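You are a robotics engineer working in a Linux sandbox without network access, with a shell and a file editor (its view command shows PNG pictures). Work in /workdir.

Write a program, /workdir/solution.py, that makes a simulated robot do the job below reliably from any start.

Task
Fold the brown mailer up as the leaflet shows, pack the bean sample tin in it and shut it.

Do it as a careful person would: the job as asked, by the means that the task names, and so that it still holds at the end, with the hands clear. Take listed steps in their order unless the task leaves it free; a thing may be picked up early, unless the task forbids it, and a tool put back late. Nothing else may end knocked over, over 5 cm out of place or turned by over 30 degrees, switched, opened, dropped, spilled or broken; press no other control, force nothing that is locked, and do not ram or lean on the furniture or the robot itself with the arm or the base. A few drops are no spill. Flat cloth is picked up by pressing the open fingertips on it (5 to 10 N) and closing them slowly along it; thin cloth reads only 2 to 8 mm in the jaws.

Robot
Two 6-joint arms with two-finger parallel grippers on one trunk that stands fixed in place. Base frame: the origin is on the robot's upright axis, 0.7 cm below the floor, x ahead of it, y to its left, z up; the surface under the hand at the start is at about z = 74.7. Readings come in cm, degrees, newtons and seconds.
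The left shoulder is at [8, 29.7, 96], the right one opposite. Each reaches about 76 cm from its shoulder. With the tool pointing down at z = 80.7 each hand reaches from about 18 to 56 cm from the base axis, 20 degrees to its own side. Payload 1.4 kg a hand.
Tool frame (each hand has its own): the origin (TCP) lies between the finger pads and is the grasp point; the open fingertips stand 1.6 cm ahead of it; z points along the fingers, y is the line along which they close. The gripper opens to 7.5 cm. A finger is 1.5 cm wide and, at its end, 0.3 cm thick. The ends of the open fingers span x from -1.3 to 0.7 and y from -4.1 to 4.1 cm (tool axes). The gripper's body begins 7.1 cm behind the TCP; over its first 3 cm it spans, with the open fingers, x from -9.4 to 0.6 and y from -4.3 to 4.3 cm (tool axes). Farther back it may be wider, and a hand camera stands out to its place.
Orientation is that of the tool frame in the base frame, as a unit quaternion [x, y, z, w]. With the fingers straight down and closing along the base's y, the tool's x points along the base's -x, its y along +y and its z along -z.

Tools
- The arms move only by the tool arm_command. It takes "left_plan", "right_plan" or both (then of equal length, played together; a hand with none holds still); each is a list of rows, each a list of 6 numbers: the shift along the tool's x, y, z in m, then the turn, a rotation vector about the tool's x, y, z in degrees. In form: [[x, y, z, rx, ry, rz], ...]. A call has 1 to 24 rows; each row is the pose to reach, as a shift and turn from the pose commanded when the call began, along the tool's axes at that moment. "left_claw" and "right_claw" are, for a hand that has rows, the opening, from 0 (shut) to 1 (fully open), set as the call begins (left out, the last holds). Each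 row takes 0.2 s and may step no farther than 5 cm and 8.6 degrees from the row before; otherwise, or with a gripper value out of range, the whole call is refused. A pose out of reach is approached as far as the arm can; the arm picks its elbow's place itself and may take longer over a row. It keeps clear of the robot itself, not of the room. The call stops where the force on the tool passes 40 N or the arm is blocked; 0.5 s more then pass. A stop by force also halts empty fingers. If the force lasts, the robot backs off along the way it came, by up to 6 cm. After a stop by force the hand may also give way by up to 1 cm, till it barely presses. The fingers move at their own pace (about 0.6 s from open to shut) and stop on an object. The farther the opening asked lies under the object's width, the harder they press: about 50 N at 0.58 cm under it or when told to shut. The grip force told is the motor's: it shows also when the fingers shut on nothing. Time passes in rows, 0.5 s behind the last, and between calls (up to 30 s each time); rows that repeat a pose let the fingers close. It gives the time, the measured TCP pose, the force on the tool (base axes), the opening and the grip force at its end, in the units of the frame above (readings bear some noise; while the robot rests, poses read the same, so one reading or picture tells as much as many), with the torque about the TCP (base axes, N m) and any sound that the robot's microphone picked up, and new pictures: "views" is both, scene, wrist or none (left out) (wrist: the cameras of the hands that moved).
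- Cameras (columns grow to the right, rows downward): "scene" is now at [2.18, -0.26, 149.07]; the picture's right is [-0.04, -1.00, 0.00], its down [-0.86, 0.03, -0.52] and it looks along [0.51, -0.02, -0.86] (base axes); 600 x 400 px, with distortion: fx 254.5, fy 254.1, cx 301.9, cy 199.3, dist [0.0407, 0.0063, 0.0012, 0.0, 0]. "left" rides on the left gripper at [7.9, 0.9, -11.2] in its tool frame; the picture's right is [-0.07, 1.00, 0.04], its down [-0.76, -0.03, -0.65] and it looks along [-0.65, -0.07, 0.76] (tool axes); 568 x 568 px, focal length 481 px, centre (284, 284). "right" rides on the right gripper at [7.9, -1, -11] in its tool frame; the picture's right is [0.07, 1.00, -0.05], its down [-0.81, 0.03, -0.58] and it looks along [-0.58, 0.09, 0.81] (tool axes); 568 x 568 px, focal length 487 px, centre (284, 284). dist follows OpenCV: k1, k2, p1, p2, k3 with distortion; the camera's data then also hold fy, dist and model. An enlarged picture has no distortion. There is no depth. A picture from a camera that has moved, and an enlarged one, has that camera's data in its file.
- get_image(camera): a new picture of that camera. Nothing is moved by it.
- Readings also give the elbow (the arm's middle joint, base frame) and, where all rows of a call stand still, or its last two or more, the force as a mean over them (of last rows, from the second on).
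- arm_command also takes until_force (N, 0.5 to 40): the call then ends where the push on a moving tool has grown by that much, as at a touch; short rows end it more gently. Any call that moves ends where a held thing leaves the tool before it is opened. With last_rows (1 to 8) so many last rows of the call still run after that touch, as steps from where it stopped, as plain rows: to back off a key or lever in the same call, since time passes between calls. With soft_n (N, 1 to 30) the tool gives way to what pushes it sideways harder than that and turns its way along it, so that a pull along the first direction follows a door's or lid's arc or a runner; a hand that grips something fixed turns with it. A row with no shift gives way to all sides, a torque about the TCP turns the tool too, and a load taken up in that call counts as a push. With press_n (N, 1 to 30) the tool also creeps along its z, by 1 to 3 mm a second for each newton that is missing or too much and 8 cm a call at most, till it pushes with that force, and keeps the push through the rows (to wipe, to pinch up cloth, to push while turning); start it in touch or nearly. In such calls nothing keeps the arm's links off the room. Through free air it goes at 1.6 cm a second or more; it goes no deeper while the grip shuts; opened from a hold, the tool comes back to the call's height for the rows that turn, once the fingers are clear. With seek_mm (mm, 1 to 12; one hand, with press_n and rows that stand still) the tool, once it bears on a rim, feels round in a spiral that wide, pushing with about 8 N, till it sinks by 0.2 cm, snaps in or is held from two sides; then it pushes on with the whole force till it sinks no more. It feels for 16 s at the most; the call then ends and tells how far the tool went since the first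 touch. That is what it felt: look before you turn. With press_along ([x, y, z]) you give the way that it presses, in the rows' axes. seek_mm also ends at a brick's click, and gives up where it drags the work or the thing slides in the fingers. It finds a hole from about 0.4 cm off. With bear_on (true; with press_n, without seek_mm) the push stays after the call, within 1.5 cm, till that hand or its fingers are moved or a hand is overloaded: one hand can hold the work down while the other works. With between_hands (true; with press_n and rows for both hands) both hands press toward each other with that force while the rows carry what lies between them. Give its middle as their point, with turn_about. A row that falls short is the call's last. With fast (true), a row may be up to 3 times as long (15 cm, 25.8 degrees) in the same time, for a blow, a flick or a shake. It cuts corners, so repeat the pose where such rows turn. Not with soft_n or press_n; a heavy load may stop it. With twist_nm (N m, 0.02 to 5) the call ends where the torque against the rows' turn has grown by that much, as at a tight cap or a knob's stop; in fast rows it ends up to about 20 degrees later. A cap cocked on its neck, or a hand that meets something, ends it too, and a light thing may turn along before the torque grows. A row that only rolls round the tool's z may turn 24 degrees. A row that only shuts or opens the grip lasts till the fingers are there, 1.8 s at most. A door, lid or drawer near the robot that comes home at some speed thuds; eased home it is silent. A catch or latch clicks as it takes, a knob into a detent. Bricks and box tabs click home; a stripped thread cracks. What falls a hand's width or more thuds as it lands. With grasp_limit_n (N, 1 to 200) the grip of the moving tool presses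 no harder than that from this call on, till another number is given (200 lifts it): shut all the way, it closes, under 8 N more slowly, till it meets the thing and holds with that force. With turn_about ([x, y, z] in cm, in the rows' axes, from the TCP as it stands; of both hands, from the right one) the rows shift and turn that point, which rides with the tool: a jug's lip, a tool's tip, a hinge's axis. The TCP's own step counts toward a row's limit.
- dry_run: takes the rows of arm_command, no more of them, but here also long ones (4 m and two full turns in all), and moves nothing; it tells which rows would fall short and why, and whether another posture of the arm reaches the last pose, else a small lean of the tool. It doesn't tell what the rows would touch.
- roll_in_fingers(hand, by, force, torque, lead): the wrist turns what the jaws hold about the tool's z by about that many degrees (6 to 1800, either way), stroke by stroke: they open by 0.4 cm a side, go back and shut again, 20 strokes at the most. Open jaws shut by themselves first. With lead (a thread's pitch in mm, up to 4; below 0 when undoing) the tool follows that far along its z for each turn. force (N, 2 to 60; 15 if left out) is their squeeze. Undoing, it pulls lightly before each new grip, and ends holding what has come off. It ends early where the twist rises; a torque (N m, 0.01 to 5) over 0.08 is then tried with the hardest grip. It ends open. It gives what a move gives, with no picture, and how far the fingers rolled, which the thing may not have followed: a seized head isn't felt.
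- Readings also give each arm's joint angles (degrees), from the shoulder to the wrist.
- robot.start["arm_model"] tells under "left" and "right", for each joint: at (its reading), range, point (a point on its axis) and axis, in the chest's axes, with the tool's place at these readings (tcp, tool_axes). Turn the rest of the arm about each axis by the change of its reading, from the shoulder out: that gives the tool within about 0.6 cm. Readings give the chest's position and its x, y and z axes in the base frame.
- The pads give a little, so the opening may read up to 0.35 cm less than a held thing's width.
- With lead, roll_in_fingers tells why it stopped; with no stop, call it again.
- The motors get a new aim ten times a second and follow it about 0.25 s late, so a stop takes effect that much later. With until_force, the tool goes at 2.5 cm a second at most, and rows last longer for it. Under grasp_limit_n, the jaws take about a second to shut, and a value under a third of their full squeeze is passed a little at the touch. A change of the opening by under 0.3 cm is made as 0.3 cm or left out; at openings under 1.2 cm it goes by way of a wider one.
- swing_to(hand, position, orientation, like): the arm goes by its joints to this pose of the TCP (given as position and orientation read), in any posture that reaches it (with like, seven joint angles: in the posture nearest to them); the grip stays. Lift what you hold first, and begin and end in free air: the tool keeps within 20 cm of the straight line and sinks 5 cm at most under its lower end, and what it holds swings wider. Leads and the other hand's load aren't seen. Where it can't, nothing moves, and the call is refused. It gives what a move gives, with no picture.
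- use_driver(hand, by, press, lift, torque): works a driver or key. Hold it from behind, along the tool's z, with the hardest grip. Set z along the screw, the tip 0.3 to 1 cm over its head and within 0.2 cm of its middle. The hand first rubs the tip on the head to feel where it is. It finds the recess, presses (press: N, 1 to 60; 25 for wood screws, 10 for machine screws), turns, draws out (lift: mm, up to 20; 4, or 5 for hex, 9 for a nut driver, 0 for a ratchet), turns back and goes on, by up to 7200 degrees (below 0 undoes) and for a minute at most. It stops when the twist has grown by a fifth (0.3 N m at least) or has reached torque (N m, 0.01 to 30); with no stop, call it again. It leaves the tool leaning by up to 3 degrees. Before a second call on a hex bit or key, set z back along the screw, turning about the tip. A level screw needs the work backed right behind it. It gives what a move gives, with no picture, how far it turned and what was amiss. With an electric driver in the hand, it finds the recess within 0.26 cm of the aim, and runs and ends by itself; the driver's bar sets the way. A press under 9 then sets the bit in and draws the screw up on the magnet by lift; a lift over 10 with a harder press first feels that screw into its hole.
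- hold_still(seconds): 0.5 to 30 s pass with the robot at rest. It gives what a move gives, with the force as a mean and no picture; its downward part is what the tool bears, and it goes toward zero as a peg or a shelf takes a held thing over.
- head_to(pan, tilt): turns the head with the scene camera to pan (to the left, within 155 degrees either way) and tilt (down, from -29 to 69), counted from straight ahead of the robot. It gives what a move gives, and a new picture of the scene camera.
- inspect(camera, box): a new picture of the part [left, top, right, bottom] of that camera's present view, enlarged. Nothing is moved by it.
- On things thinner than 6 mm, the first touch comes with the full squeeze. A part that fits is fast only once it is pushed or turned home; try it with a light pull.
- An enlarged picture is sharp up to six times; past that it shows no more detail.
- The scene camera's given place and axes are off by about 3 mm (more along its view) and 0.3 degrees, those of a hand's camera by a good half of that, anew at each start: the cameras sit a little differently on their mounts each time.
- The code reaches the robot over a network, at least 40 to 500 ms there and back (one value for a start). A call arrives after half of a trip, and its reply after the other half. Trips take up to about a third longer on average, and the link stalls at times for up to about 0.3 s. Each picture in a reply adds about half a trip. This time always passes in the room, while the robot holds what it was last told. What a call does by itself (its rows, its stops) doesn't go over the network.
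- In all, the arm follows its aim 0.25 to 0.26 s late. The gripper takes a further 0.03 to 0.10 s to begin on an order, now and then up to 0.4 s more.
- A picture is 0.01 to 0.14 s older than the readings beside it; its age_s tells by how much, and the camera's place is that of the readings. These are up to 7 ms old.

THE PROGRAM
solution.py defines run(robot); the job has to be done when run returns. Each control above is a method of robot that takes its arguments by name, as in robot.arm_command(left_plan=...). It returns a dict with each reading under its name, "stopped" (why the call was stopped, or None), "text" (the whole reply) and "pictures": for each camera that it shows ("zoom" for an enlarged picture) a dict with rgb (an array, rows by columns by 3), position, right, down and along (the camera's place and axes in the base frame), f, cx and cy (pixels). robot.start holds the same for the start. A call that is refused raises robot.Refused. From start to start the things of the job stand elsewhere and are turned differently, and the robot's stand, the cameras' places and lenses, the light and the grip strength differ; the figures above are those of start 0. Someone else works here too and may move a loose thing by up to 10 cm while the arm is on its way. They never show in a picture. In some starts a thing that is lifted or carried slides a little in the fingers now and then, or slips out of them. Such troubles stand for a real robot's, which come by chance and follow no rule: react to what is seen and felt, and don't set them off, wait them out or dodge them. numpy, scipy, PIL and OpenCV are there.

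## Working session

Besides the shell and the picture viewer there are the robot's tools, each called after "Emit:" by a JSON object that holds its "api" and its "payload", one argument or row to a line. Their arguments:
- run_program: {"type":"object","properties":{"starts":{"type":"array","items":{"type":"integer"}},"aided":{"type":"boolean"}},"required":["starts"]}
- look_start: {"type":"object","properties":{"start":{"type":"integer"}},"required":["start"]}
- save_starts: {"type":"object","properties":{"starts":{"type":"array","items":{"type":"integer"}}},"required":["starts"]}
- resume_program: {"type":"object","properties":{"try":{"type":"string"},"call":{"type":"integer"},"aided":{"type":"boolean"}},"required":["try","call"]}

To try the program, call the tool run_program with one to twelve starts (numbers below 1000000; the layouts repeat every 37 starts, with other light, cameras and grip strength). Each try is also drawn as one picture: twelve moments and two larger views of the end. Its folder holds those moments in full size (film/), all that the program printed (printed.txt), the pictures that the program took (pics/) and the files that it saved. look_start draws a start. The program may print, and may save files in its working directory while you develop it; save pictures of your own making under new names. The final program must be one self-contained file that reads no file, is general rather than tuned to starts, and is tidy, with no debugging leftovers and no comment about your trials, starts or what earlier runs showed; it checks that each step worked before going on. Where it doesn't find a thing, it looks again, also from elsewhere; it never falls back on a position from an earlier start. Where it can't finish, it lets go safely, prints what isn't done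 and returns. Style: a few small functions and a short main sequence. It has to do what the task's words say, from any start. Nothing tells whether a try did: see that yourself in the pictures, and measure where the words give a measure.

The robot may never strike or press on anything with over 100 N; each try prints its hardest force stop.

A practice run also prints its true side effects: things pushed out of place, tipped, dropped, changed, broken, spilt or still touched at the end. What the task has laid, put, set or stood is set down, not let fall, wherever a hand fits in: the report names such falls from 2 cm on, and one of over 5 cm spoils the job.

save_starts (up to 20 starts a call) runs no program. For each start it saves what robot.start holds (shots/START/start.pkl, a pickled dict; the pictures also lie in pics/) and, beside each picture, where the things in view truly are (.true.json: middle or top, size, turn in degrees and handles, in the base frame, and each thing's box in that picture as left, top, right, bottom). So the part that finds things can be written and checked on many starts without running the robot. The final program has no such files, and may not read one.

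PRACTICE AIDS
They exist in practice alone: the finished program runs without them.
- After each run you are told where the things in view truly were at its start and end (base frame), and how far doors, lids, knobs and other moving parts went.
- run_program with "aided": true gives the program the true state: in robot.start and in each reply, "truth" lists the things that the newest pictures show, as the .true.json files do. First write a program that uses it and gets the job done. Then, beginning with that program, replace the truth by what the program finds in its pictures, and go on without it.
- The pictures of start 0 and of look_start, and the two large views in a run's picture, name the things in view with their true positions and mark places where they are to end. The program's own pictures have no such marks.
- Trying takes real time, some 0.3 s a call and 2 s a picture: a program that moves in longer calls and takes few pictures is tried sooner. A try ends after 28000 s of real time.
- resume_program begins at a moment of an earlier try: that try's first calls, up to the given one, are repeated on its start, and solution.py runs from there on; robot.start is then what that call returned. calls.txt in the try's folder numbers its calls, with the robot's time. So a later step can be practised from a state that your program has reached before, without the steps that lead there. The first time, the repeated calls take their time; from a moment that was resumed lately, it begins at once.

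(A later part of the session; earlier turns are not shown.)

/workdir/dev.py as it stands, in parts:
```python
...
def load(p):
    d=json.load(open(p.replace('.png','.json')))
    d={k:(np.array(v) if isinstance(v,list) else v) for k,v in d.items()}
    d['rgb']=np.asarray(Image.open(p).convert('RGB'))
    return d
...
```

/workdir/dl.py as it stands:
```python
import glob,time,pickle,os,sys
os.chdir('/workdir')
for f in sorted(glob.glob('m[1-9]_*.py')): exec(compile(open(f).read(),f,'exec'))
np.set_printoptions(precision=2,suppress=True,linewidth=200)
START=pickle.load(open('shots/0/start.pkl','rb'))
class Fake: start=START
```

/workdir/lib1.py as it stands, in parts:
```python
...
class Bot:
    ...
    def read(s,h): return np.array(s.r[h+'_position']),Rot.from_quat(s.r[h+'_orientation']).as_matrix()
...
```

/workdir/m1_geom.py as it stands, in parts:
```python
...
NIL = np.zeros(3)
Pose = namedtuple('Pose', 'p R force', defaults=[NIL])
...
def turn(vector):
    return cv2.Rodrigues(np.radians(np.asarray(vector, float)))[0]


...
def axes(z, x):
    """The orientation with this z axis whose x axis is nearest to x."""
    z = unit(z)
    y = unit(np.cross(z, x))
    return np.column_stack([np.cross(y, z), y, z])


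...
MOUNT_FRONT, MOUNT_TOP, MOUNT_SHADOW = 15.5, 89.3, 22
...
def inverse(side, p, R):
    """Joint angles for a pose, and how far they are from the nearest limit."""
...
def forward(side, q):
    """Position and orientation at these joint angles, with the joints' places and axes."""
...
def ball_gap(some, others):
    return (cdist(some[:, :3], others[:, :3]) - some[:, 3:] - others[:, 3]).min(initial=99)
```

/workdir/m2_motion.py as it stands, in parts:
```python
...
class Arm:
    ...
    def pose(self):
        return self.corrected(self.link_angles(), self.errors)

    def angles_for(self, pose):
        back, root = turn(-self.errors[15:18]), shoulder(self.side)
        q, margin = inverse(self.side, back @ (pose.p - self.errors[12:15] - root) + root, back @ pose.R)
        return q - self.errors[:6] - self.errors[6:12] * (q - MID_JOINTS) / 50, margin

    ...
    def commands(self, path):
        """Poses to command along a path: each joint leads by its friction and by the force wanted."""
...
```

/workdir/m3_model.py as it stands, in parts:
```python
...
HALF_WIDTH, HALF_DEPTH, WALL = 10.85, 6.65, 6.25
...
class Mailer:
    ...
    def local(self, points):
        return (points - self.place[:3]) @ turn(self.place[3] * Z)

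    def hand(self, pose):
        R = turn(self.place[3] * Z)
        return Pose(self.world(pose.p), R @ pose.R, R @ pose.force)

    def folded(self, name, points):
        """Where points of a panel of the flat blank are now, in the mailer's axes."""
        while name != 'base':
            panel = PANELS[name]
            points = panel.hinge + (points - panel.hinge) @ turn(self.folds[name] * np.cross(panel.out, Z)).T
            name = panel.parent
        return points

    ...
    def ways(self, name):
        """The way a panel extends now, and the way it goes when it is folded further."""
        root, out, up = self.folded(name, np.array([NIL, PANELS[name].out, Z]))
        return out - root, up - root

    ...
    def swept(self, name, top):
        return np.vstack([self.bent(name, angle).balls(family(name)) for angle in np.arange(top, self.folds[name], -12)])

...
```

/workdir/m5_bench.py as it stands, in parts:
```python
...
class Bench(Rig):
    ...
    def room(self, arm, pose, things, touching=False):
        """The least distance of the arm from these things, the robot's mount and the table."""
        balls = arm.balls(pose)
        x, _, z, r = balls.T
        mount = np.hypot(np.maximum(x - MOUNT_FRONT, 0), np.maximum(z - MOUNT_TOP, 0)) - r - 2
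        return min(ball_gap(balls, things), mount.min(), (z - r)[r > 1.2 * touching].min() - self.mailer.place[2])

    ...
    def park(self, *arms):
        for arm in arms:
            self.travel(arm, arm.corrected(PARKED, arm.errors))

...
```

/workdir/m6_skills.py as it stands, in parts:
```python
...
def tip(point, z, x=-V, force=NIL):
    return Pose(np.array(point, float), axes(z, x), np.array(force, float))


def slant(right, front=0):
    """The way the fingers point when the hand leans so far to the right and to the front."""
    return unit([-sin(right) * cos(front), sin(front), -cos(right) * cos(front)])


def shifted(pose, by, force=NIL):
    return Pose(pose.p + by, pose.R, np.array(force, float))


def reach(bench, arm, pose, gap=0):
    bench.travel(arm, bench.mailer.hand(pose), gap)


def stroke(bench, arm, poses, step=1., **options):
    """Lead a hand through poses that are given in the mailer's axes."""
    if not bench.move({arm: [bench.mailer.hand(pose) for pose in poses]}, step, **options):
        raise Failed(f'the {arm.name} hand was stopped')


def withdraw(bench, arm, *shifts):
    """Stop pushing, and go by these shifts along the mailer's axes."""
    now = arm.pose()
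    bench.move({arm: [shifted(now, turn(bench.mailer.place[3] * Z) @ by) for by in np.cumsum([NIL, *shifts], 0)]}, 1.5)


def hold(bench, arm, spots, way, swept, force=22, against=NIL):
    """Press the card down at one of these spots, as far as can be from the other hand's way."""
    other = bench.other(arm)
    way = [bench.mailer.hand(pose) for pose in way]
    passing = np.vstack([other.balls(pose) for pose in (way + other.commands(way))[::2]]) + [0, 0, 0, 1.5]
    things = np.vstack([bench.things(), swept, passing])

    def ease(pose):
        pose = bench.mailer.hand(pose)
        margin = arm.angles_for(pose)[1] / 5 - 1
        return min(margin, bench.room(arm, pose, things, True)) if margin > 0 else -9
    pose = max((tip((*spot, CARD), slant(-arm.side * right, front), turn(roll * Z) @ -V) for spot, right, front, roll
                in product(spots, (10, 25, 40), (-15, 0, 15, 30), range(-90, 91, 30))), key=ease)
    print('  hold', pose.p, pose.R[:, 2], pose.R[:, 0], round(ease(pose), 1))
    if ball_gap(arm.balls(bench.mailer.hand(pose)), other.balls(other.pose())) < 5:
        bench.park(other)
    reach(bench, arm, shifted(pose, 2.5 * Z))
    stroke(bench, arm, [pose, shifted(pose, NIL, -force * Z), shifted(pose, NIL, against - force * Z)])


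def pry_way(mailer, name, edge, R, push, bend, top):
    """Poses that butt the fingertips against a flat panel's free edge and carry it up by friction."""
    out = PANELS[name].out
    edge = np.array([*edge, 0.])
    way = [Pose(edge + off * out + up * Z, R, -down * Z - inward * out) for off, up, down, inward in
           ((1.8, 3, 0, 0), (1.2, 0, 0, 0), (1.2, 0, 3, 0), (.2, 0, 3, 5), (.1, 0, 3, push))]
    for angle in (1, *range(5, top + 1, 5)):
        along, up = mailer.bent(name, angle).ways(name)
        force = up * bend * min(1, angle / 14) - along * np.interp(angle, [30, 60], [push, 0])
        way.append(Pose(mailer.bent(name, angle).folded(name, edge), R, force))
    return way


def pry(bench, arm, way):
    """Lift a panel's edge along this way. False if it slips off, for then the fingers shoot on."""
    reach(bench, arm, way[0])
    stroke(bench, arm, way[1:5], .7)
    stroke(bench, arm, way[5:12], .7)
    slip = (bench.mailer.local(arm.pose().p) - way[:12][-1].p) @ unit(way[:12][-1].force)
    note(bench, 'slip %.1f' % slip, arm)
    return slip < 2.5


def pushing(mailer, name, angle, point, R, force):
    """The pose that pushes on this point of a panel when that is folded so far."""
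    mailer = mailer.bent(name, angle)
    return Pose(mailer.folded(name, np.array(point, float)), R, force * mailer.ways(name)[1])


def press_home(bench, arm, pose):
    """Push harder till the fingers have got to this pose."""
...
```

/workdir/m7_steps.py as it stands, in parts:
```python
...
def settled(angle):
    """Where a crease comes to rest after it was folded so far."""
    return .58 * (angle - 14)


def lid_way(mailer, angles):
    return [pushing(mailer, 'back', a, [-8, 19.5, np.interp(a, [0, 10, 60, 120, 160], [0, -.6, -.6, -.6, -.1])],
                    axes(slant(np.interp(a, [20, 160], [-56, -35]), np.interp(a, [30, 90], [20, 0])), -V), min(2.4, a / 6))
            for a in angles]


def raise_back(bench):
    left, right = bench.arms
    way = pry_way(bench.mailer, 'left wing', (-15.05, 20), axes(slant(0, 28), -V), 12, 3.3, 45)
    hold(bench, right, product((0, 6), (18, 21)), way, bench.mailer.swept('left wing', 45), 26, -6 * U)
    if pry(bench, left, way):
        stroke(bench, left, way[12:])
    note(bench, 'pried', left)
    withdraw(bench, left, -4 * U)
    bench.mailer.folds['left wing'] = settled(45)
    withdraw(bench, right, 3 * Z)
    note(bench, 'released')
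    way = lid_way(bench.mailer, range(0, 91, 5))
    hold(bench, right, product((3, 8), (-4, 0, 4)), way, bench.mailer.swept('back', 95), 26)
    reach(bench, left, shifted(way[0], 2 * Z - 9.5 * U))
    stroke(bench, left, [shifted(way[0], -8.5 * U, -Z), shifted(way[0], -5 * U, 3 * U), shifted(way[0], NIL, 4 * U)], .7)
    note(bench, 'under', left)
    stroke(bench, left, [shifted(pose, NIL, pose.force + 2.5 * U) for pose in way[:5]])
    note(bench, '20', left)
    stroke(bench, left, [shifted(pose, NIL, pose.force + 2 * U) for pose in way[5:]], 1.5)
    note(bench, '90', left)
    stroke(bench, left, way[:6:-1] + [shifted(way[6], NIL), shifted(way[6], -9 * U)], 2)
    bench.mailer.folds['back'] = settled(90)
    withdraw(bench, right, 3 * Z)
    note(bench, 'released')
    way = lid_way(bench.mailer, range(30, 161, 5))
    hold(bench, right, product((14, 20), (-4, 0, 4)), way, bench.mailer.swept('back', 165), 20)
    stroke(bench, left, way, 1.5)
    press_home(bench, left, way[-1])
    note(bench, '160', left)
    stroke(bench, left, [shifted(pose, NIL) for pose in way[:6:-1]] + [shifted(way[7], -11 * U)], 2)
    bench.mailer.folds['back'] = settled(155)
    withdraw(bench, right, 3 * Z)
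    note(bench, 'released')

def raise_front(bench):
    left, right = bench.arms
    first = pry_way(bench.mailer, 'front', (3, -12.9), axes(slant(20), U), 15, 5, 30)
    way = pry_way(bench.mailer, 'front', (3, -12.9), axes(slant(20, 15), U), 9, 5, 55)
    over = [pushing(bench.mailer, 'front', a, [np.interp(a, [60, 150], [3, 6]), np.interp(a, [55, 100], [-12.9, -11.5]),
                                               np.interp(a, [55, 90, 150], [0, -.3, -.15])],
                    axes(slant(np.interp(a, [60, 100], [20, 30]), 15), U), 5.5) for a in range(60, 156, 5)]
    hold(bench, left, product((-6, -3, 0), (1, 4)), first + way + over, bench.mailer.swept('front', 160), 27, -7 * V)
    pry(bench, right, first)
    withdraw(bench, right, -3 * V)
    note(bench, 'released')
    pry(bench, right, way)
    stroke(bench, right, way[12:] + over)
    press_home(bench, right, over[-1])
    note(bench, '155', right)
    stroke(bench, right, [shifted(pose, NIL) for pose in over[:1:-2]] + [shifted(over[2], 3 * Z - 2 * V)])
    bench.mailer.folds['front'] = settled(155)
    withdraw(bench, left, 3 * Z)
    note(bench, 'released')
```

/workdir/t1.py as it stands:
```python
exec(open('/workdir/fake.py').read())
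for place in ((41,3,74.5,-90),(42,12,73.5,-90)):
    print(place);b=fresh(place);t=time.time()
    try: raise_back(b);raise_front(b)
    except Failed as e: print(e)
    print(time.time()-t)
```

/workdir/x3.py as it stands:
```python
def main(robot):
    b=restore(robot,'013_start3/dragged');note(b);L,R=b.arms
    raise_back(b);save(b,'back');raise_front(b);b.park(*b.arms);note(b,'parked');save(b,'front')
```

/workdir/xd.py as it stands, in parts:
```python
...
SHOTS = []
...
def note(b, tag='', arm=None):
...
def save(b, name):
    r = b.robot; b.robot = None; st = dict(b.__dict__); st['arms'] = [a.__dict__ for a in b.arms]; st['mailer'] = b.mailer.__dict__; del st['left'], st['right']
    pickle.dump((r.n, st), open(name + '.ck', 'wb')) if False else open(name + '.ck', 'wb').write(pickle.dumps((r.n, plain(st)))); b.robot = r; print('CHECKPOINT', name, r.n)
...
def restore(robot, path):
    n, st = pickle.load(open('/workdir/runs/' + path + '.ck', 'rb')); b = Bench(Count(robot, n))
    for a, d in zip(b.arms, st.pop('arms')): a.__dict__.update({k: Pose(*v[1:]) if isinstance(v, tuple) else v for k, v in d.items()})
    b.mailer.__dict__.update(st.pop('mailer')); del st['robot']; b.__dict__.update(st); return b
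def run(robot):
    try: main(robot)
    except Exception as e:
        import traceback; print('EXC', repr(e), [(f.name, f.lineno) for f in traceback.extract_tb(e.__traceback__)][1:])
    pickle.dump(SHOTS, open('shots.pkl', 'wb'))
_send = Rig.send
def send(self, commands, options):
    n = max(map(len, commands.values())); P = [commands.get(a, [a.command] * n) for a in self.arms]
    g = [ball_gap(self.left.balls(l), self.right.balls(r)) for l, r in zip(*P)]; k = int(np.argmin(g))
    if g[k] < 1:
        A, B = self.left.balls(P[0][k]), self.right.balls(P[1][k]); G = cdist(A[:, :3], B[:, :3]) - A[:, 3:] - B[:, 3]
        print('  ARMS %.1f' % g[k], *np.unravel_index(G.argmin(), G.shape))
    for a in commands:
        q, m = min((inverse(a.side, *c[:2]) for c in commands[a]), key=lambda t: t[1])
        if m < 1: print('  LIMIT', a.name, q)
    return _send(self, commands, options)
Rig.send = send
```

Emit:
{"api": "resume_program", "payload": {
  "try": "013_start3",
  "call": 102,
  "aided": true
}}

```text
start 3: the program ran to its end; ended at 298 s after 20 calls; force stops 0; side effects: roast box is still touched; roast box lid is still touched; picture: runs/029_start3/film.png
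truly, at the start (base frame, cm): brown mailer middle [37.5, -1.5, 75.0], turned -86.0 degrees; bean sample tin middle [57.6, -26.7, 76.5], turned -24.0 degrees; brown mailer inside top [37.9, -1.5, 75.1], turned -86.0 degrees; brown mailer right inner wall middle [38.9, -22.4, 75.0], turned to 0.0 degrees (shut 90.0, open 0.0); brown mailer right wall top middle [38.6, -18.9, 75.0], turned to 0.0 degrees (shut 90.0, open 0.0); brown mailer right outer wall middle [38.4, -15.5, 75.0], turned to 0.0 degrees (shut 90.0, open 0.0); brown mailer right front ear middle [28.7, -15.6, 75.0], turned to -0.0 degrees (shut 90.0, open 0.0); brown mailer left front ear middle [26.9, 11.3, 75.0], turned to -0.0 degrees (shut 90.0, open 0.0); brown mailer front wall middle [27.7, -2.2, 75.0], turned to 0.0 degrees (shut 90.0, open 0.0); brown mailer right back ear middle [48.0, -14.3, 75.0], turned to 0.0 degrees (shut 90.0, open 0.0); brown mailer left outer wall middle [36.5, 12.5, 75.0], turned to 0.0 degrees (shut 90.0, open 0.0); brown mailer left wall top middle [36.3, 15.9, 75.0], turned to 0.0 degrees (shut 90.0, open 0.0); brown mailer left inner wall middle [36.1, 19.4, 75.0], turned to 0.0 degrees (shut 90.0, open 0.0); brown mailer left back ear middle [46.2, 12.6, 75.0], turned to 0.0 degrees (shut 90.0, open 0.0); brown mailer back wall middle [47.3, -0.8, 75.0], turned to -0.0 degrees (shut 90.0, open 0.0); brown mailer right lid wing middle [57.8, -12.2, 75.0], turned to 0.0 degrees (shut 90.0, open 0.0)
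truly, at the end (base frame, cm): brown mailer middle [43.3, 0.7, 75.0], turned -107.0 degrees; bean sample tin middle [57.6, -26.7, 76.5], turned -24.0 degrees; brown mailer inside top [43.7, 0.6, 75.2], turned -107.0 degrees; brown mailer left lid wing middle [48.7, 11.5, 87.1], turned to 20.9 degrees (shut 90.0, open 0.0); brown mailer right front ear middle [30.2, -9.4, 75.1], turned to 0.8 degrees (shut 90.0, open 0.0); brown mailer right outer wall middle [39.3, -12.7, 75.0], turned to 0.5 degrees (shut 90.0, open 0.0); brown mailer lid middle [46.1, -0.1, 87.2], turned to 4.8 degrees (shut 90.0, open 0.0); brown mailer front wall middle [33.9, 3.5, 75.1], turned to 1.1 degrees (shut 90.0, open 0.0); brown mailer right wall top middle [38.3, -16.0, 75.1], turned to 0.2 degrees (shut 90.0, open 0.0); brown mailer tuck flap middle [43.2, 0.7, 96.0], turned to 0.0 degrees (shut 90.0, open 0.0); brown mailer left back ear middle [52.8, 11.9, 77.9], turned to 0.0 degrees (shut 90.0, open 0.0); brown mailer right inner wall middle [37.3, -19.3, 75.1], turned to 0.0 degrees (shut 90.0, open 0.0); brown mailer right lid wing middle [42.6, -11.7, 87.4], turned to 0.1 degrees (shut 90.0, open 0.0); brown mailer back wall middle [48.9, -1.0, 78.1], turned to 104.5 degrees (shut 90.0, open 0.0); brown mailer left outer wall middle [47.3, 14.1, 75.0], turned to 0.0 degrees (shut 90.0, open 0.0); brown mailer left wall top middle [48.3, 17.5, 75.0], turned to 0.5 degrees (shut 90.0, open 0.0)
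truly, parts that move: brown mailer right inner wall turns from 90 (shut) to 0 (open) degrees: 0 at the start, 0 to 0 on the way, 0 at the end; brown mailer right wall top turns from 90 (shut) to 0 (open) degrees: 0 at the start, 0 to 0.2 on the way, 0.2 at the end; brown mailer right outer wall turns from 90 (shut) to 0 (open) degrees: 0 at the start, 0 to 3.3 on the way, 0.5 at the end; brown mailer right front ear turns from 90 (shut) to 0 (open) degrees: -0 at the start, -0 to 3.2 on the way, 0.8 at the end; brown mailer left front ear turns from 90 (shut) to 0 (open) degrees: -0 at the start, -0 to -0 on the way, 0 at the end; brown mailer front wall turns from 90 (shut) to 0 (open) degrees: 0 at the start, 0 to 1.1 on the way, 1.1 at the end; brown mailer right back ear turns from 90 (shut) to 0 (open) degrees: 0 at the start, -1.1 to 1.1 on the way, -1.1 at the end; brown mailer left outer wall turns from 90 (shut) to 0 (open) degrees: 0 at the start, 0 to 0.1 on the way, 0 at the end
103  
  hold [ 6.  18.   0.3] [-0.2  0.5 -0.9] [-0.6 -0.7 -0.3] 4.1
109 slip -0.3 l tip [-15.   19.9   1.6] err [-0.6 -0.1 -1.1] m24 Lwing=16 
111 pried l tip [-14.   19.9   3.6] err [-0.4 -0.1 -0.2] m22 Lwing=43 
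114 released Lwing=18 
  hold [ 8.  -4.   0.3] [-0.2  0.3 -1. ] [ 1.   0.  -0.2] 5.2
119 under l tip [-7.6 19.4  0.1] err [ 0.4 -0.1  0.1] m27 MOVED [ 1.2 -0.9  0.  -7.4] tilt 0 Lwing=37 back=2 
121 20 l tip [-7.4 18.5  3.1] err [ 0.6 -0.5 -0.7] m7 MOVED [ 1.2 -1.2  0.7 -8.1] tilt 3 Rfront ear=3 Router=3 lid=2 back=12 
  LIMIT left [14.5 74.1 15.6 96.3 46.  -4.3]
  >> left hand out of reach, approached as far as the arm can: row 17 (row 17: joint 4 at its end (1 is at the shoulder); short by 0.5 
EXC Failed('the left hand was stopped') [('main', 966), ('raise_back', 853), ('stroke', 740)]
```

```bash
cd /workdir && python3 - <<'E'
s=open('m7_steps.py').read()
s=s.replace("[-8, 19.5, np.interp","[-8, 17.5, np.interp").replace("np.interp(a, [20, 160], [-56, -35]), np.interp(a, [30, 90], [20, 0])), -V), min(2.4, a / 6))","np.interp(a, [90, 160], [-55, -35]), np.interp(a, [30, 90, 160], [24, 16, 5])), -V), min(3, a / 5))")
s=s.replace("12, 3.3, 45)","12, 3.3, 55)").replace("settled(45)","settled(55)").replace("product((3, 8), (-4, 0, 4)), way","[(-2, 4), (-2, 2), (2, 2)], way")
s=s.replace("pose.force + 2.5 * U","pose.force + U").replace("pose.force + 2 * U","pose.force + U").replace("shifted(way[0], NIL, 4 * U)","shifted(way[0], NIL, 3 * U)")
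s=s.replace("product((0, 6), (18, 21))","[(0, 20), (6, 20), (6, 17)]").replace("product((14, 20), (-4, 0, 4))","[(14, 0), (20, 0)]").replace("product((-6, -3, 0), (1, 4))","product((-1, -3, -6), (1, 4))")
open('m7_steps.py','w').write(s)
s=open('m6_skills.py').read()
s=s.replace("return min(margin, bench.room","return min(2, margin, bench.room").replace("(10, 25, 40), (-15, 0, 15, 30), range(-90, 91, 30)","(15, 30, 45), (10, 25, -10), (0, 30, -30, 60, -60, 90, -90)")
open('m6_skills.py','w').write(s)
E
python3 t1.py; ./mk x3.py
```

```text
(41, 3, 74.5, -90)
  hold [ 0.  20.   0.3] [-0.6  0.4 -0.6] [-0.3 -0.9 -0.3] 2
  hold [-2.   2.   0.3] [-0.5  0.4 -0.8] [ 0.9  0.2 -0.4] 2
   ! [('raise_back', 29)] TABLE 0.6 l:left wing -0.6 (2/3 ball 2)
   ! [('raise_back', 31)] TABLE 0.6 l:left wing -0.6 (0/5 ball 6)
  hold [20.   0.   0.3] [-0.3  0.2 -1. ] [-0.  -1.  -0.2] 2
   ! [('raise_back', 41)] l:lid 0.5 (0/27 ball 19) l:left wing -1.6 (0/27 ball 29)
  short 0.00   ! [('raise_back', 44)] l:left wing 0.2 (18/21 ball 24)
  hold [-6.   1.   0.3] [ 0.2  0.4 -0.9] [ 0.1 -0.9 -0.4] -0.1
   ! [('raise_front', 57)] MOUNT -1.5
  short 0.001.8518831729888916
(42, 12, 73.5, -90)
  hold [ 6.  17.   0.3] [-0.5  0.4 -0.8] [-0.6 -0.8 -0.1] 2
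  hold [-2.   2.   0.3] [-0.2  0.4 -0.9] [ 1.   0.1 -0.2] 2
   ! [('raise_back', 29)] TABLE 0.6 l:left wing -0.6 (2/3 ball 2)
   ! [('raise_back', 31)] TABLE 0.6 l:left wing -0.6 (0/5 ball 6)
  hold [20.   0.   0.3] [-0.3  0.2 -1. ] [-0.  -1.  -0.2] 2
   ! [('raise_back', 41)] l:lid 0.5 (0/27 ball 19) l:left wing -1.6 (0/27 ball 29)
  short 0.00   ! [('raise_back', 44)] l:left wing 0.2 (18/21 ball 24)
  hold [-6.   1.   0.3] [ 0.2  0.4 -0.9] [ 0.1 -0.9 -0.4] -0.1
   ! [('raise_front', 57)] MOUNT -1.0
  short 0.001.949272871017456
```

Emit:
{"api": "resume_program", "payload": {
  "try": "013_start3",
  "call": 102,
  "aided": true
}}

```text
start 3: the program ran to its end; ended at 351 s after 39 calls; force stops 0; side effects: roast box is still touched; picture: runs/030_start3/film.png
truly, at the start (base frame, cm): brown mailer middle [37.5, -1.5, 75.0], turned -86.0 degrees; bean sample tin middle [57.6, -26.7, 76.5], turned -24.0 degrees; brown mailer inside top [37.9, -1.5, 75.1], turned -86.0 degrees; brown mailer right inner wall middle [38.9, -22.4, 75.0], turned to 0.0 degrees (shut 90.0, open 0.0); brown mailer right wall top middle [38.6, -18.9, 75.0], turned to 0.0 degrees (shut 90.0, open 0.0); brown mailer right outer wall middle [38.4, -15.5, 75.0], turned to 0.0 degrees (shut 90.0, open 0.0); brown mailer right front ear middle [28.7, -15.6, 75.0], turned to -0.0 degrees (shut 90.0, open 0.0); brown mailer left front ear middle [26.9, 11.3, 75.0], turned to -0.0 degrees (shut 90.0, open 0.0); brown mailer front wall middle [27.7, -2.2, 75.0], turned to 0.0 degrees (shut 90.0, open 0.0); brown mailer right back ear middle [48.0, -14.3, 75.0], turned to 0.0 degrees (shut 90.0, open 0.0); brown mailer left outer wall middle [36.5, 12.5, 75.0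], turned to 0.0 degrees (shut 90.0, open 0.0); brown mailer left wall top middle [36.3, 15.9, 75.0], turned to 0.0 degrees (shut 90.0, open 0.0); brown mailer left inner wall middle [36.1, 19.4, 75.0], turned to 0.0 degrees (shut 90.0, open 0.0); brown mailer left back ear middle [46.2, 12.6, 75.0], turned to 0.0 degrees (shut 90.0, open 0.0); brown mailer back wall middle [47.3, -0.8, 75.0], turned to -0.0 degrees (shut 90.0, open 0.0); brown mailer right lid wing middle [57.8, -12.2, 75.0], turned to 0.0 degrees (shut 90.0, open 0.0)
truly, at the end (base frame, cm): brown mailer middle [34.2, 2.4, 75.0], turned -75.0 degrees; bean sample tin middle [57.6, -26.7, 76.5], turned -24.0 degrees; brown mailer inside top [34.5, 2.5, 75.1], turned -75.0 degrees; brown mailer right inner wall middle [39.6, -17.8, 75.0], turned to 0.2 degrees (shut 90.0, open 0.0); brown mailer right wall top middle [38.7, -14.5, 75.0], turned to -0.2 degrees (shut 90.0, open 0.0); brown mailer left outer wall middle [30.5, 15.9, 75.0], turned to 0.1 degrees (shut 90.0, open 0.0); brown mailer right outer wall middle [37.8, -11.1, 75.0], turned to 0.0 degrees (shut 90.0, open 0.0); brown mailer left back ear middle [37.8, 17.3, 77.9], turned to -3.6 degrees (shut 90.0, open 0.0); brown mailer back wall middle [41.2, 4.3, 78.1], turned to 78.4 degrees (shut 90.0, open 0.0); brown mailer left wall top middle [29.6, 19.2, 75.0], turned to -0.1 degrees (shut 90.0, open 0.0); brown mailer right back ear middle [44.9, -8.7, 77.9], turned to -3.6 degrees (shut 90.0, open 0.0); brown mailer right front ear middle [28.3, -13.2, 75.1], turned to 1.0 degrees (shut 90.0, open 0.0); brown mailer left front ear middle [21.3, 12.8, 75.0], turned to 0.1 degrees (shut 90.0, open 0.0); brown mailer front wall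 middle [24.7, -0.2, 75.0], turned to 0.0 degrees (shut 90.0, open 0.0); brown mailer left inner wall middle [28.7, 22.6, 75.0], turned to -0.1 degrees (shut 90.0, open 0.0); brown mailer left lid wing middle [38.8, 15.8, 87.9], turned to 28.8 degrees (shut 90.0, open 0.0)
truly, parts that move: brown mailer right inner wall turns from 90 (shut) to 0 (open) degrees: 0 at the start, 0 to 1.4 on the way, 0.2 at the end; brown mailer right wall top turns from 90 (shut) to 0 (open) degrees: 0 at the start, -0.2 to 2.1 on the way, -0.2 at the end; brown mailer right outer wall turns from 90 (shut) to 0 (open) degrees: 0 at the start, 0 to 4 on the way, 0 at the end; brown mailer right front ear turns from 90 (shut) to 0 (open) degrees: -0 at the start, -0 to 3.4 on the way, 1 at the end; brown mailer left front ear turns from 90 (shut) to 0 (open) degrees: -0 at the start, -0 to 0.1 on the way, 0.1 at the end; brown mailer front wall turns from 90 (shut) to 0 (open) degrees: 0 at the start, 0 to 0 on the way, 0 at the end; brown mailer right back ear turns from 90 (shut) to 0 (open) degrees: 0 at the start, -14.6 to 0.1 on the way, -3.6 at the end; brown mailer left outer wall turns from 90 (shut) to 0 (open) degrees: 0 at the start, -0.2 to 0.1 on the way, 0.1 at the end
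103  
  hold [ 0.  20.   0.3] [-0.6  0.4 -0.6] [-0.3 -0.9 -0.3] 2
109 slip -0.3 l tip [-14.9  20.    1.8] err [-0.5 -0.  -0.9] m24 Lwing=17 
111 pried l tip [-9.9 19.4  4.4] err [ 3.  -0.6 -0. ] m21 
114 released MOVED [-0.2 -0.   0.  -0.2] tilt 0 
  hold [-2.   2.   0.3] [-0.5  0.4 -0.8] [ 0.9  0.2 -0.4] 2
119 under l tip [-9.7 17.3  0.2] err [-1.7 -0.2  0.2] m41 MOVED [ 0.  -0.1  0.  -1. ] tilt 0 Lwing=48 
121 20 l tip [-9.7 17.2  2.2] err [-1.7  0.1 -1. ] m41 Lwing=54 back=13 lid=1 
123 90 l tip [-9.9  8.5  9.9] err [-1.9  1.1 -1.1] m37 Lwing=40 back=84 lid=-3 
126 released Lwing=29 back=35 lid=0 
  hold [20.   0.   0.3] [-0.3  0.2 -1. ] [-0.  -1.  -0.2] 2
  short 0.73  short 0.44  short 0.27  short 0.07134 160 l tip [-8.  -3.3  4.1] err [0.  0.2 0. ] m54 MOVED [-4.1  0.1  0.  10. ] tilt 0 Lback ear=-15 Rback ear=-15 back=143 
138 released MOVED [-2.6 -0.3  0.   6.7] tilt 0 Rback ear=-4 Lback ear=-4 back=79 
CHECKPOINT back 138
  hold [-6.   1.   0.3] [ 0.7  0.2 -0.7] [-0.5 -0.5 -0.7] -0.4
  >> left hand out of reach, approached as far as the arm can: row 7 (row 7: the arm would meet the robot's body; short by 1.7 cm and 3
EXC Failed('the left hand was stopped') [('main', 966), ('raise_front', 877), ('hold', 766), ('stroke', 740)]
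```

```bash
cd /workdir
python3 - <<'E'
s=open('m6_skills.py').read()
s=s.replace("np.interp(angle, [30, 60], [push, 0])","push")
open('m6_skills.py','w').write(s)
E
cat > m7_steps.py <<'E'

# ---------------------------------------------------------------- the leaflet's steps

def settled(angle):
    """Where a crease comes to rest after it was folded so far."""
    return .58 * (angle - 14)


def raise_front(bench):
    left, right = bench.arms
    first = pry_way(bench.mailer, 'front', (3, -12.9), axes(slant(20), U), 15, 5, 30)
    way = pry_way(bench.mailer, 'front', (3, -12.9), axes(slant(20, 12), U), 8, 5, 30)
    over = [pushing(bench.mailer, 'front', a, [3, np.interp(a, [55, 100], [-12.9, -11.5]), np.interp(a, [55, 90, 150], [0, -.3, -.15])],
                    axes(slant(np.interp(a, [60, 100], [20, 30]), np.interp(a, [30, 70], [12, 0])), U), 5.5,
                    np.interp(a, [30, 70], [8, 0])) for a in range(35, 156, 5)]
    hold(bench, left, product((-1, -3, -6), (2, 4)), first + way + over, bench.mailer.swept('front', 160), 27, -7 * V)
    pry(bench, right, first)
    withdraw(bench, right, -3 * V)
    note(bench, 'released')
    pry(bench, right, way)
    stroke(bench, right, over)
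    press_home(bench, right, over[-1])
    note(bench, '155', right)
    stroke(bench, right, [shifted(pose, NIL) for pose in over[:5:-2]] + [shifted(over[6], 3 * Z - V)])
    bench.mailer.folds['front'] = settled(155)
    withdraw(bench, left, 3 * Z)
    note(bench, 'released')


def lid_way(mailer, angles, radius):
    return [pushing(mailer, 'back', a, [-8, HALF_DEPTH + radius, np.interp(a, [0, 10, 120, 160], [0, -.6, -.6, -.1])],
                    axes(slant(np.interp(a, [90, 160], [-55, -35]), np.interp(a, [30, 90, 160], [24, 18, 5])), -V),
                    33 / radius * min(1, a / 15), np.interp(a, [70, 100, 150], [0, 14 / radius, 0])) for a in angles]


def raise_back(bench):
    left, right = bench.arms
    way = pry_way(bench.mailer, 'left wing', (-15.05, 20), axes(slant(0, 28), -V), 12, 3.3, 55)
    hold(bench, right, [(0, 20), (6, 20), (6, 17)], way, bench.mailer.swept('left wing', 45), 26, -6 * U)
    if pry(bench, left, way):
        stroke(bench, left, way[12:])
    note(bench, 'pried', left)
    withdraw(bench, left, -4 * U)
    bench.mailer.folds['left wing'] = settled(55)
    withdraw(bench, right, 3 * Z)
    note(bench, 'released')
    way = lid_way(bench.mailer, range(0, 111, 5), 11)
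    hold(bench, right, [(0, 2), (2, 0), (4, -1)], way, bench.mailer.swept('back', 112), 26)
    reach(bench, left, shifted(way[0], 2 * Z - 9.5 * U))
    stroke(bench, left, [shifted(way[0], -8.5 * U, -Z), shifted(way[0], -5 * U, 3 * U), shifted(way[0], NIL, 4 * U)], .7)
    note(bench, 'under', left)
    stroke(bench, left, [shifted(pose, NIL, pose.force + 2 * U) for pose in way[:5]])
    stroke(bench, left, [shifted(pose, NIL, pose.force + U) for pose in way[5:]], 1.5)
    note(bench, '110', left)
    stroke(bench, left, way[:8:-1] + [shifted(way[8], NIL)], 2)
    bench.mailer.folds['back'] = settled(110)
    withdraw(bench, right, 3 * Z)
    note(bench, 'released')
    way = lid_way(bench.mailer, range(45, 156, 5), 14)
    hold(bench, right, [(16, 0), (18, 0), (20, 0)], way, bench.mailer.swept('back', 160), 28, 2 * V)
    stroke(bench, left, way, 1.5)
    press_home(bench, left, way[-1])
    note(bench, '155', left)
    stroke(bench, left, [shifted(pose, NIL) for pose in way[:3:-1]] + [shifted(way[4], -10 * U)], 2)
    bench.mailer.folds['back'] = settled(155)
    withdraw(bench, right, 3 * Z)
    note(bench, 'released')
E
python3 - <<'E'
s=open('/workdir/m6_skills.py').read()
s=s.replace("def pushing(mailer, name, angle, point, R, force):","def pushing(mailer, name, angle, point, R, force, inward=0):")
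s=s.replace("    return Pose(mailer.folded(name, np.array(point, float)), R, force * mailer.ways(name)[1])","    along, up = mailer.ways(name)\n    return Pose(mailer.folded(name, np.array(point, float)), R, force * up - inward * along)")
a=s.index("    for angle in (1, *range(5");b=s.index("def pry(")
s=s[:a]+"    return way + [pushing(mailer, name, a, edge, R, bend * min(1, a / 14), push) for a in (1, *range(5, top + 1, 5))]\n\n\n"+s[b:]
s=s.replace("""        pose = bench.mailer.hand(pose)
        margin = arm.angles_for(pose)[1] / 5 - 1
        return min(2, margin, bench.room(arm, pose, things, True)) if margin > 0 else -9
""","""        pose = bench.mailer.hand(shifted(pose, NIL, against - force * Z))
        command = arm.commands([pose])[0]
        margin = min(arm.angles_for(pose)[1], inverse(arm.side, *command[:2])[1]) / 4 - 1
        if margin < 0:
            return -9
        balls = arm.balls(command)
        return min(2, margin, bench.room(arm, pose, things, True), ball_gap(balls, passing), mount_gap(balls))
""")
open('/workdir/m6_skills.py','w').write(s)
s=open('/workdir/m5_bench.py').read()
s=s.replace("""        x, _, z, r = balls.T
        mount = np.hypot(np.maximum(x - MOUNT_FRONT, 0), np.maximum(z - MOUNT_TOP, 0)) - r - 2
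        return min(ball_gap(balls, things), mount.min(),""","""        _, _, z, r = balls.T
        return min(ball_gap(balls, things), mount_gap(balls),""")
open('/workdir/m5_bench.py','w').write(s)
s=open('/workdir/m1_geom.py').read()
s+='''

def mount_gap(balls):
    x, _, z, r = balls.T
    return min(np.hypot(np.maximum(x - MOUNT_FRONT, 0), np.maximum(z - MOUNT_TOP, 0)) - r) - 1.5
'''
open('/workdir/m1_geom.py','w').write(s)
E
cat > x3.py <<'E'
def main(robot):
    b=restore(robot,'013_start3/dragged');note(b);L,R=b.arms
    raise_front(b);save(b,'front');raise_back(b);b.park(*b.arms);note(b,'parked');save(b,'back')
E
sed -i 's/for place in .*/for place in ((41.5,-3,74.5,-90),(41.5,14,73.5,-90)):/; s/raise_back(b);raise_front(b)/raise_front(b);IGNORE.add("left wing");raise_back(b)/' t1.py; python3 t1.py; ./mk x3.py
```

```text
(41.5, -3, 74.5, -90)
  hold [-6.   2.   0.3] [ 0.5 -0.2 -0.9] [-0.1 -1.   0.2] 2
  short 0.00  hold [ 0.  20.   0.3] [-0.6  0.4 -0.6] [-0.3 -0.9 -0.3] 2
  hold [ 4.  -1.   0.3] [-0.6  0.4 -0.6] [-0.7 -0.7  0.2] -0.8
   ! [('raise_back', 48)] r:front -0.1 (25/27 ball 24) r:right front ear -0.5 (25/27 ball 24)
   ! [('raise_back', 48)] TABLE 0.2 r:front -0.4 (0/3 ball 26) r:right front ear -0.7 (0/3 ball 26)
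   ! [('raise_back', 50)] TABLE 0.6
   ! [('raise_back', 52)] TABLE 0.6
   ! [('raise_back', 57)] TABLE 0.2 r:front -0.4 (0/2 ball 26) r:right front ear -0.7 (0/2 ball 26)
  hold [18.   0.   0.3] [-0.5  0.4 -0.8] [-0.6 -0.8 -0.1] 2
   ! [('raise_back', 60)] r:right front ear 0.1 (0/9 ball 26)
   ! [('raise_back', 61)] l:lid 0.5 (0/23 ball 19)
  short 0.002.3421616554260254
(41.5, 14, 73.5, -90)
  hold [-3.   2.   0.3] [ 0.5 -0.2 -0.9] [-0.1 -1.   0.2] 2
  short 0.00  hold [ 6.  17.   0.3] [-0.5  0.4 -0.8] [-0.6 -0.8 -0.1] 2
  hold [0.  2.  0.3] [-0.6  0.4 -0.6] [ 0.8  0.4 -0.5] -0.4
   ! [('raise_back', 48)] r:front -0.3 (0/3 ball 31)
   ! [('raise_back', 50)] TABLE 0.6
   ! [('raise_back', 52)] TABLE 0.6
   ! [('raise_back', 57)] r:front -0.3 (0/2 ball 31)
  hold [18.   0.   0.3] [-0.5  0.4 -0.8] [-0.6 -0.8 -0.1] 2
   ! [('raise_back', 60)] MOUNT 0.8
   ! [('raise_back', 61)] l:lid 0.5 (0/23 ball 19)
  short 0.002.1870980262756348
```

Emit:
{"api": "resume_program", "payload": {
  "try": "013_start3",
  "call": 102,
  "aided": true
}}

```text
start 3: the program ran to its end; ended at 334 s after 34 calls; force stops 0; side effects: roast box is still touched; picture: runs/031_start3/film.png
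truly, at the start (base frame, cm): brown mailer middle [37.5, -1.5, 75.0], turned -86.0 degrees; bean sample tin middle [57.6, -26.7, 76.5], turned -24.0 degrees; brown mailer inside top [37.9, -1.5, 75.1], turned -86.0 degrees; brown mailer right inner wall middle [38.9, -22.4, 75.0], turned to 0.0 degrees (shut 90.0, open 0.0); brown mailer right wall top middle [38.6, -18.9, 75.0], turned to 0.0 degrees (shut 90.0, open 0.0); brown mailer right outer wall middle [38.4, -15.5, 75.0], turned to 0.0 degrees (shut 90.0, open 0.0); brown mailer right front ear middle [28.7, -15.6, 75.0], turned to -0.0 degrees (shut 90.0, open 0.0); brown mailer left front ear middle [26.9, 11.3, 75.0], turned to -0.0 degrees (shut 90.0, open 0.0); brown mailer front wall middle [27.7, -2.2, 75.0], turned to 0.0 degrees (shut 90.0, open 0.0); brown mailer right back ear middle [48.0, -14.3, 75.0], turned to 0.0 degrees (shut 90.0, open 0.0); brown mailer left outer wall middle [36.5, 12.5, 75.0], turned to 0.0 degrees (shut 90.0, open 0.0); brown mailer left wall top middle [36.3, 15.9, 75.0], turned to 0.0 degrees (shut 90.0, open 0.0); brown mailer left inner wall middle [36.1, 19.4, 75.0], turned to 0.0 degrees (shut 90.0, open 0.0); brown mailer left back ear middle [46.2, 12.6, 75.0], turned to 0.0 degrees (shut 90.0, open 0.0); brown mailer back wall middle [47.3, -0.8, 75.0], turned to -0.0 degrees (shut 90.0, open 0.0); brown mailer right lid wing middle [57.8, -12.2, 75.0], turned to 0.0 degrees (shut 90.0, open 0.0)
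truly, at the end (base frame, cm): brown mailer middle [41.1, 2.8, 75.0], turned -87.0 degrees; bean sample tin middle [57.6, -26.7, 76.5], turned -24.0 degrees; brown mailer inside top [41.5, 2.9, 75.1], turned -87.0 degrees; brown mailer left lid wing middle [60.1, 15.9, 75.4], turned to 8.9 degrees (shut 90.0, open 0.0); brown mailer right outer wall middle [41.9, -11.1, 75.0], turned to 0.4 degrees (shut 90.0, open 0.0); brown mailer front wall middle [31.4, 2.3, 75.0], turned to 0.3 degrees (shut 90.0, open 0.0); brown mailer right front ear middle [32.2, -11.1, 75.0], turned to 0.1 degrees (shut 90.0, open 0.0); brown mailer left back ear middle [50.1, 16.8, 75.0], turned to 0.5 degrees (shut 90.0, open 0.0); brown mailer right wall top middle [42.1, -14.6, 75.0], turned to 0.3 degrees (shut 90.0, open 0.0); brown mailer back wall middle [50.9, 3.4, 75.0], turned to -0.0 degrees (shut 90.0, open 0.0); brown mailer right back ear middle [51.5, -10.1, 75.0], turned to 0.0 degrees (shut 90.0, open 0.0); brown mailer right inner wall middle [42.3, -18.0, 75.1], turned to 0.2 degrees (shut 90.0, open 0.0); brown mailer lid middle [60.6, 3.9, 75.0], turned to 0.0 degrees (shut 90.0, open 0.0); leaflet middle [78.0, 28.9, 88.1], turned -69.0 degrees; brown mailer left outer wall middle [40.4, 16.8, 75.0], turned to 0.4 degrees (shut 90.0, open 0.0); brown mailer left wall top middle [40.2, 20.3, 75.0], turned to 0.3 degrees (shut 90.0, open 0.0)
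truly, parts that move: brown mailer right inner wall turns from 90 (shut) to 0 (open) degrees: 0 at the start, 0 to 0.2 on the way, 0.2 at the end; brown mailer right wall top turns from 90 (shut) to 0 (open) degrees: 0 at the start, 0 to 0.3 on the way, 0.3 at the end; brown mailer right outer wall turns from 90 (shut) to 0 (open) degrees: 0 at the start, 0 to 0.4 on the way, 0.4 at the end; brown mailer right front ear turns from 90 (shut) to 0 (open) degrees: -0 at the start, -0 to 0.1 on the way, 0.1 at the end; brown mailer left front ear turns from 90 (shut) to 0 (open) degrees: -0 at the start, -0 to -0 on the way, 0 at the end; brown mailer front wall turns from 90 (shut) to 0 (open) degrees: 0 at the start, 0 to 0.3 on the way, 0.3 at the end; brown mailer right back ear turns from 90 (shut) to 0 (open) degrees: 0 at the start, 0 to 0.1 on the way, 0 at the end; brown mailer left outer wall turns from 90 (shut) to 0 (open) degrees: 0 at the start, -0.1 to 0.4 on the way, 0.4 at the end
103  
  hold [-3.   4.   0.3] [ 0.5 -0.2 -0.9] [-0.1 -1.   0.2] 2
109 slip 9.8 r tip [ 1.  -1.2  7.7] err [-2.  10.9  4.6] m58 MOVED [ 0.7 -0.   0.   2.8] tilt 0 
111 released 
115 slip 6.2 r tip [ 1.2 -6.1  6.7] err [-1.8  6.   3.5] m48 
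  short -1.73118 155 r tip [ 4.  -0.8  1.3] err [ 1.   1.5 -1.2] m63 
121 released 
CHECKPOINT front 121
  hold [ 0.  20.   0.3] [-0.6  0.4 -0.6] [-0.3 -0.9 -0.3] 2
128 slip -0.3 l tip [-15.   19.8   1.7] err [-0.6 -0.2 -1. ] m25 Lwing=16 
130 pried l tip [-14.6  19.9   2.6] err [-1.7 -0.1 -1.8] m22 Lwing=26 
133 released MOVED [-0.2 -0.1  0.   0.1] tilt 0 Lwing=9 
  hold [ 4.  -1.   0.3] [-0.6  0.4 -0.6] [ 0.8  0.4 -0.5] 1.7
  >> stopped in row 13 (right hand): the arm was blocked (hand on something outside); the commanded pose is now the measured one
EXC Failed('the right hand was stopped') [('main', 970), ('raise_back', 873), ('hold', 774), ('stroke', 744)]
```

```bash
cd /workdir && python3 - <<'E'
s=open('xd.py').read()
s=s.replace("    return _send(self, commands, options)\n","""    ok = _send(self, commands, options)
    for a in commands: LOG.append((a.side, ok, a.q, inverse(a.side, *commands[a][-1][:2])[0], commands[a][-1].force, self.reply[a.name + '_ft_force'], self.reply[a.name + '_torque'], a.pose().p - a.goal.p))
    return ok
LOG = []
""").replace("    pickle.dump(SHOTS, open('shots.pkl', 'wb'))","    pickle.dump(SHOTS, open('shots.pkl', 'wb')); pickle.dump(LOG, open('log.pkl', 'wb'))")
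open('xd.py','w').write(s)
E
cat > x4.py <<'E'
def main(robot):
    b=restore(robot,'013_start3/dragged');L,R=b.arms;note(b)
    b.park(R);P=tip((-3,3,.3),slant(-25,-10),-V);reach(b,L,shifted(P,3*Z));stroke(b,L,[P])
    for f in (10,20,28): stroke(b,L,[shifted(P,NIL,-f*Z)])
    print('L',b.reply['left_ft_force'],b.reply['left_torque'],L.command.p-L.read.p)
    for P,N in ((tip((5,-10,.3),slant(20),U),20),(tip((14,0,.3),slant(0,15)),20)):
        reach(b,R,shifted(P,3*Z));stroke(b,R,[P,shifted(P,NIL,-N*Z/2)])
        for F in (NIL,5*V,NIL,-5*V,NIL,5*U,NIL,-5*U,NIL): stroke(b,R,[shifted(P,NIL,F-N*Z)])
        withdraw(b,R,3*Z)
    P=tip((5,-10,.3),slant(20),U);reach(b,R,shifted(P,3*Z));stroke(b,R,[P,shifted(P,NIL,-10*Z)])
    for f in (0,3,5,7,9,11,13):
        stroke(b,R,[shifted(P,NIL,f*U-10*Z)]);print(f,b.mailer.local(R.pose().p)-P.p,np.array(b.reply['right_ft_force'])@turn(-90*Z),b.reply['right_torque'])
    note(b)
E
./mk x4.py
```

```text
(no output)
```

Emit:
{"api": "resume_program", "payload": {
  "try": "013_start3",
  "call": 102,
  "aided": true
}}

```text
start 3: the program ran to its end; ended at 329 s after 43 calls; force stops 0; side effects: roast box is still touched; roast box front is still touched; picture: runs/032_start3/film.png
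truly, at the start (base frame, cm): brown mailer middle [37.5, -1.5, 75.0], turned -86.0 degrees; bean sample tin middle [57.6, -26.7, 76.5], turned -24.0 degrees; brown mailer inside top [37.9, -1.5, 75.1], turned -86.0 degrees; brown mailer right inner wall middle [38.9, -22.4, 75.0], turned to 0.0 degrees (shut 90.0, open 0.0); brown mailer right wall top middle [38.6, -18.9, 75.0], turned to 0.0 degrees (shut 90.0, open 0.0); brown mailer right outer wall middle [38.4, -15.5, 75.0], turned to 0.0 degrees (shut 90.0, open 0.0); brown mailer right front ear middle [28.7, -15.6, 75.0], turned to -0.0 degrees (shut 90.0, open 0.0); brown mailer left front ear middle [26.9, 11.3, 75.0], turned to -0.0 degrees (shut 90.0, open 0.0); brown mailer front wall middle [27.7, -2.2, 75.0], turned to 0.0 degrees (shut 90.0, open 0.0); brown mailer right back ear middle [48.0, -14.3, 75.0], turned to 0.0 degrees (shut 90.0, open 0.0); brown mailer left outer wall middle [36.5, 12.5, 75.0], turned to 0.0 degrees (shut 90.0, open 0.0); brown mailer left wall top middle [36.3, 15.9, 75.0], turned to 0.0 degrees (shut 90.0, open 0.0); brown mailer left inner wall middle [36.1, 19.4, 75.0], turned to 0.0 degrees (shut 90.0, open 0.0); brown mailer left back ear middle [46.2, 12.6, 75.0], turned to 0.0 degrees (shut 90.0, open 0.0); brown mailer back wall middle [47.3, -0.8, 75.0], turned to -0.0 degrees (shut 90.0, open 0.0); brown mailer right lid wing middle [57.8, -12.2, 75.0], turned to 0.0 degrees (shut 90.0, open 0.0)
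truly, at the end (base frame, cm): brown mailer middle [40.7, 3.0, 75.0], turned -90.0 degrees; bean sample tin middle [57.6, -26.7, 76.5], turned -24.0 degrees; brown mailer inside top [41.1, 3.0, 75.1], turned -90.0 degrees; brown mailer right front ear middle [31.1, -10.5, 75.0], turned to 0.0 degrees (shut 90.0, open 0.0); brown mailer front wall middle [31.0, 3.0, 75.0], turned to -0.0 degrees (shut 90.0, open 0.0); brown mailer back wall middle [50.6, 3.0, 75.0], turned to 0.0 degrees (shut 90.0, open 0.0); brown mailer left outer wall middle [40.7, 17.0, 75.0], turned to 0.0 degrees (shut 90.0, open 0.0); brown mailer left back ear middle [50.4, 16.5, 75.0], turned to 0.0 degrees (shut 90.0, open 0.0); brown mailer right outer wall middle [40.8, -11.0, 75.0], turned to 0.0 degrees (shut 90.0, open 0.0); brown mailer left wall top middle [40.7, 20.5, 75.0], turned to -0.0 degrees (shut 90.0, open 0.0); brown mailer right wall top middle [40.8, -14.5, 75.0], turned to 0.2 degrees (shut 90.0, open 0.0); brown mailer left front ear middle [31.0, 16.5, 75.0], turned to 0.0 degrees (shut 90.0, open 0.0); brown mailer lid middle [60.2, 3.1, 75.0], turned to -0.0 degrees (shut 90.0, open 0.0); brown mailer right inner wall middle [40.8, -17.9, 75.0], turned to 0.0 degrees (shut 90.0, open 0.0); brown mailer left inner wall middle [40.7, 23.9, 75.0], turned to -0.0 degrees (shut 90.0, open 0.0); brown mailer left lid wing middle [60.3, 15.1, 75.0], turned to 0.0 degrees (shut 90.0, open 0.0)
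truly, parts that move: brown mailer right inner wall turns from 90 (shut) to 0 (open) degrees: 0 at the start, 0 to 0 on the way, 0 at the end; brown mailer right wall top turns from 90 (shut) to 0 (open) degrees: 0 at the start, 0 to 0.2 on the way, 0.2 at the end; brown mailer right outer wall turns from 90 (shut) to 0 (open) degrees: 0 at the start, 0 to 0 on the way, 0 at the end; brown mailer right front ear turns from 90 (shut) to 0 (open) degrees: -0 at the start, -0 to -0 on the way, 0 at the end; brown mailer left front ear turns from 90 (shut) to 0 (open) degrees: -0 at the start, -0 to -0 on the way, 0 at the end; brown mailer front wall turns from 90 (shut) to 0 (open) degrees: 0 at the start, 0 to 0 on the way, -0 at the end; brown mailer right back ear turns from 90 (shut) to 0 (open) degrees: 0 at the start, 0 to 0 on the way, 0 at the end; brown mailer left outer wall turns from 90 (shut) to 0 (open) degrees: 0 at the start, 0 to 0 on the way, 0 at the end
103  
L [-4.5, 0.2, 31.0] [-0.18, -0.07, 0.06] [ -1.4   6.2 -10.7]
0 [ 0.4 -0.4 -0.1] [ 0.7 -1.   8.8] [-0.07, 0.14, 0.09]
3 [ 0.3 -0.5 -0.1] [-0.  -4.7 13.2] [0.07, 0.09, 0.09]
5 [ 0.4 -0.5 -0.1] [-8.4  2.8  8.1] [-0.09, 0.06, -0.06]
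7 [ 0.4 -0.6 -0.1] [-3.9 -5.3 14.6] [0.14, 0.06, -0.03]
9 [ 1.1 -0.6 -0.2] [-11.3   0.8   7.9] [0.2, 0.12, -0.03]
11 [ 1.  -0.5 -0.2] [-5.6 -1.6 15.1] [0.22, 0.01, 0.11]
13 [ 1.8 -0.7 -0.2] [-11.8   2.2  10.3] [0.26, 0.03, 0.0]
145
```

```bash
cd /workdir && cat > t2.py <<'E'
exec(open('/workdir/dl.py').read())
Lg=[l for f in sys.argv[1:] for l in pickle.load(open(f,'rb'))]
for side in (-1,1):
    X=[];T=[]
    for s,ok,q,qc,F,f,t,e in Lg:
        if s!=side or not ok: continue
        p,R,pl,sp=forward(s,q);p=p-1.6*R[:,2]
        T.append(-(np.cross(sp,p-pl)@np.array(f)/100+sp@np.array(t)));X.append(np.radians(qc-q))
    X=np.array(X);T=np.array(T)
    for j in range(6):
        A=np.column_stack([X[:,j],np.ones(len(X))]);c=np.linalg.lstsq(A,T[:,j],rcond=None)[0]
        print(side,j,c,'res %.2f'%np.std(A@c-T[:,j]),'range deg',np.degrees([X[:,j].min(),X[:,j].max()]))
E
python3 t2.py runs/032_start3/log.pkl
```

```text
-1 0 [78.94  0.02] res 0.22 range deg [-1.73  1.32]
-1 1 [63.53  0.79] res 1.08 range deg [-1.97  6.27]
-1 2 [76.37  0.24] res 0.53 range deg [-1.83  4.69]
-1 3 [10.67 -0.11] res 0.79 range deg [-4.77 13.12]
-1 4 [9.63 0.04] res 0.13 range deg [-5.92  7.68]
-1 5 [5.8 0. ] res 0.11 range deg [-2.55  2.54]
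1 0 [40.08 -0.2 ] res 0.59 range deg [-0.43  0.57]
1 1 [85.84 -1.09] res 1.85 range deg [1.71 9.77]
1 2 [84.53 -0.78] res 0.50 range deg [-1.33  3.98]
1 3 [-0.7  -1.06] res 1.11 range deg [-9.34  1.39]
1 4 [9.6 0.1] res 0.10 range deg [-0.98 15.83]
1 5 [ 6.59 -0.06] res 0.16 range deg [-3.63  0.89]
```

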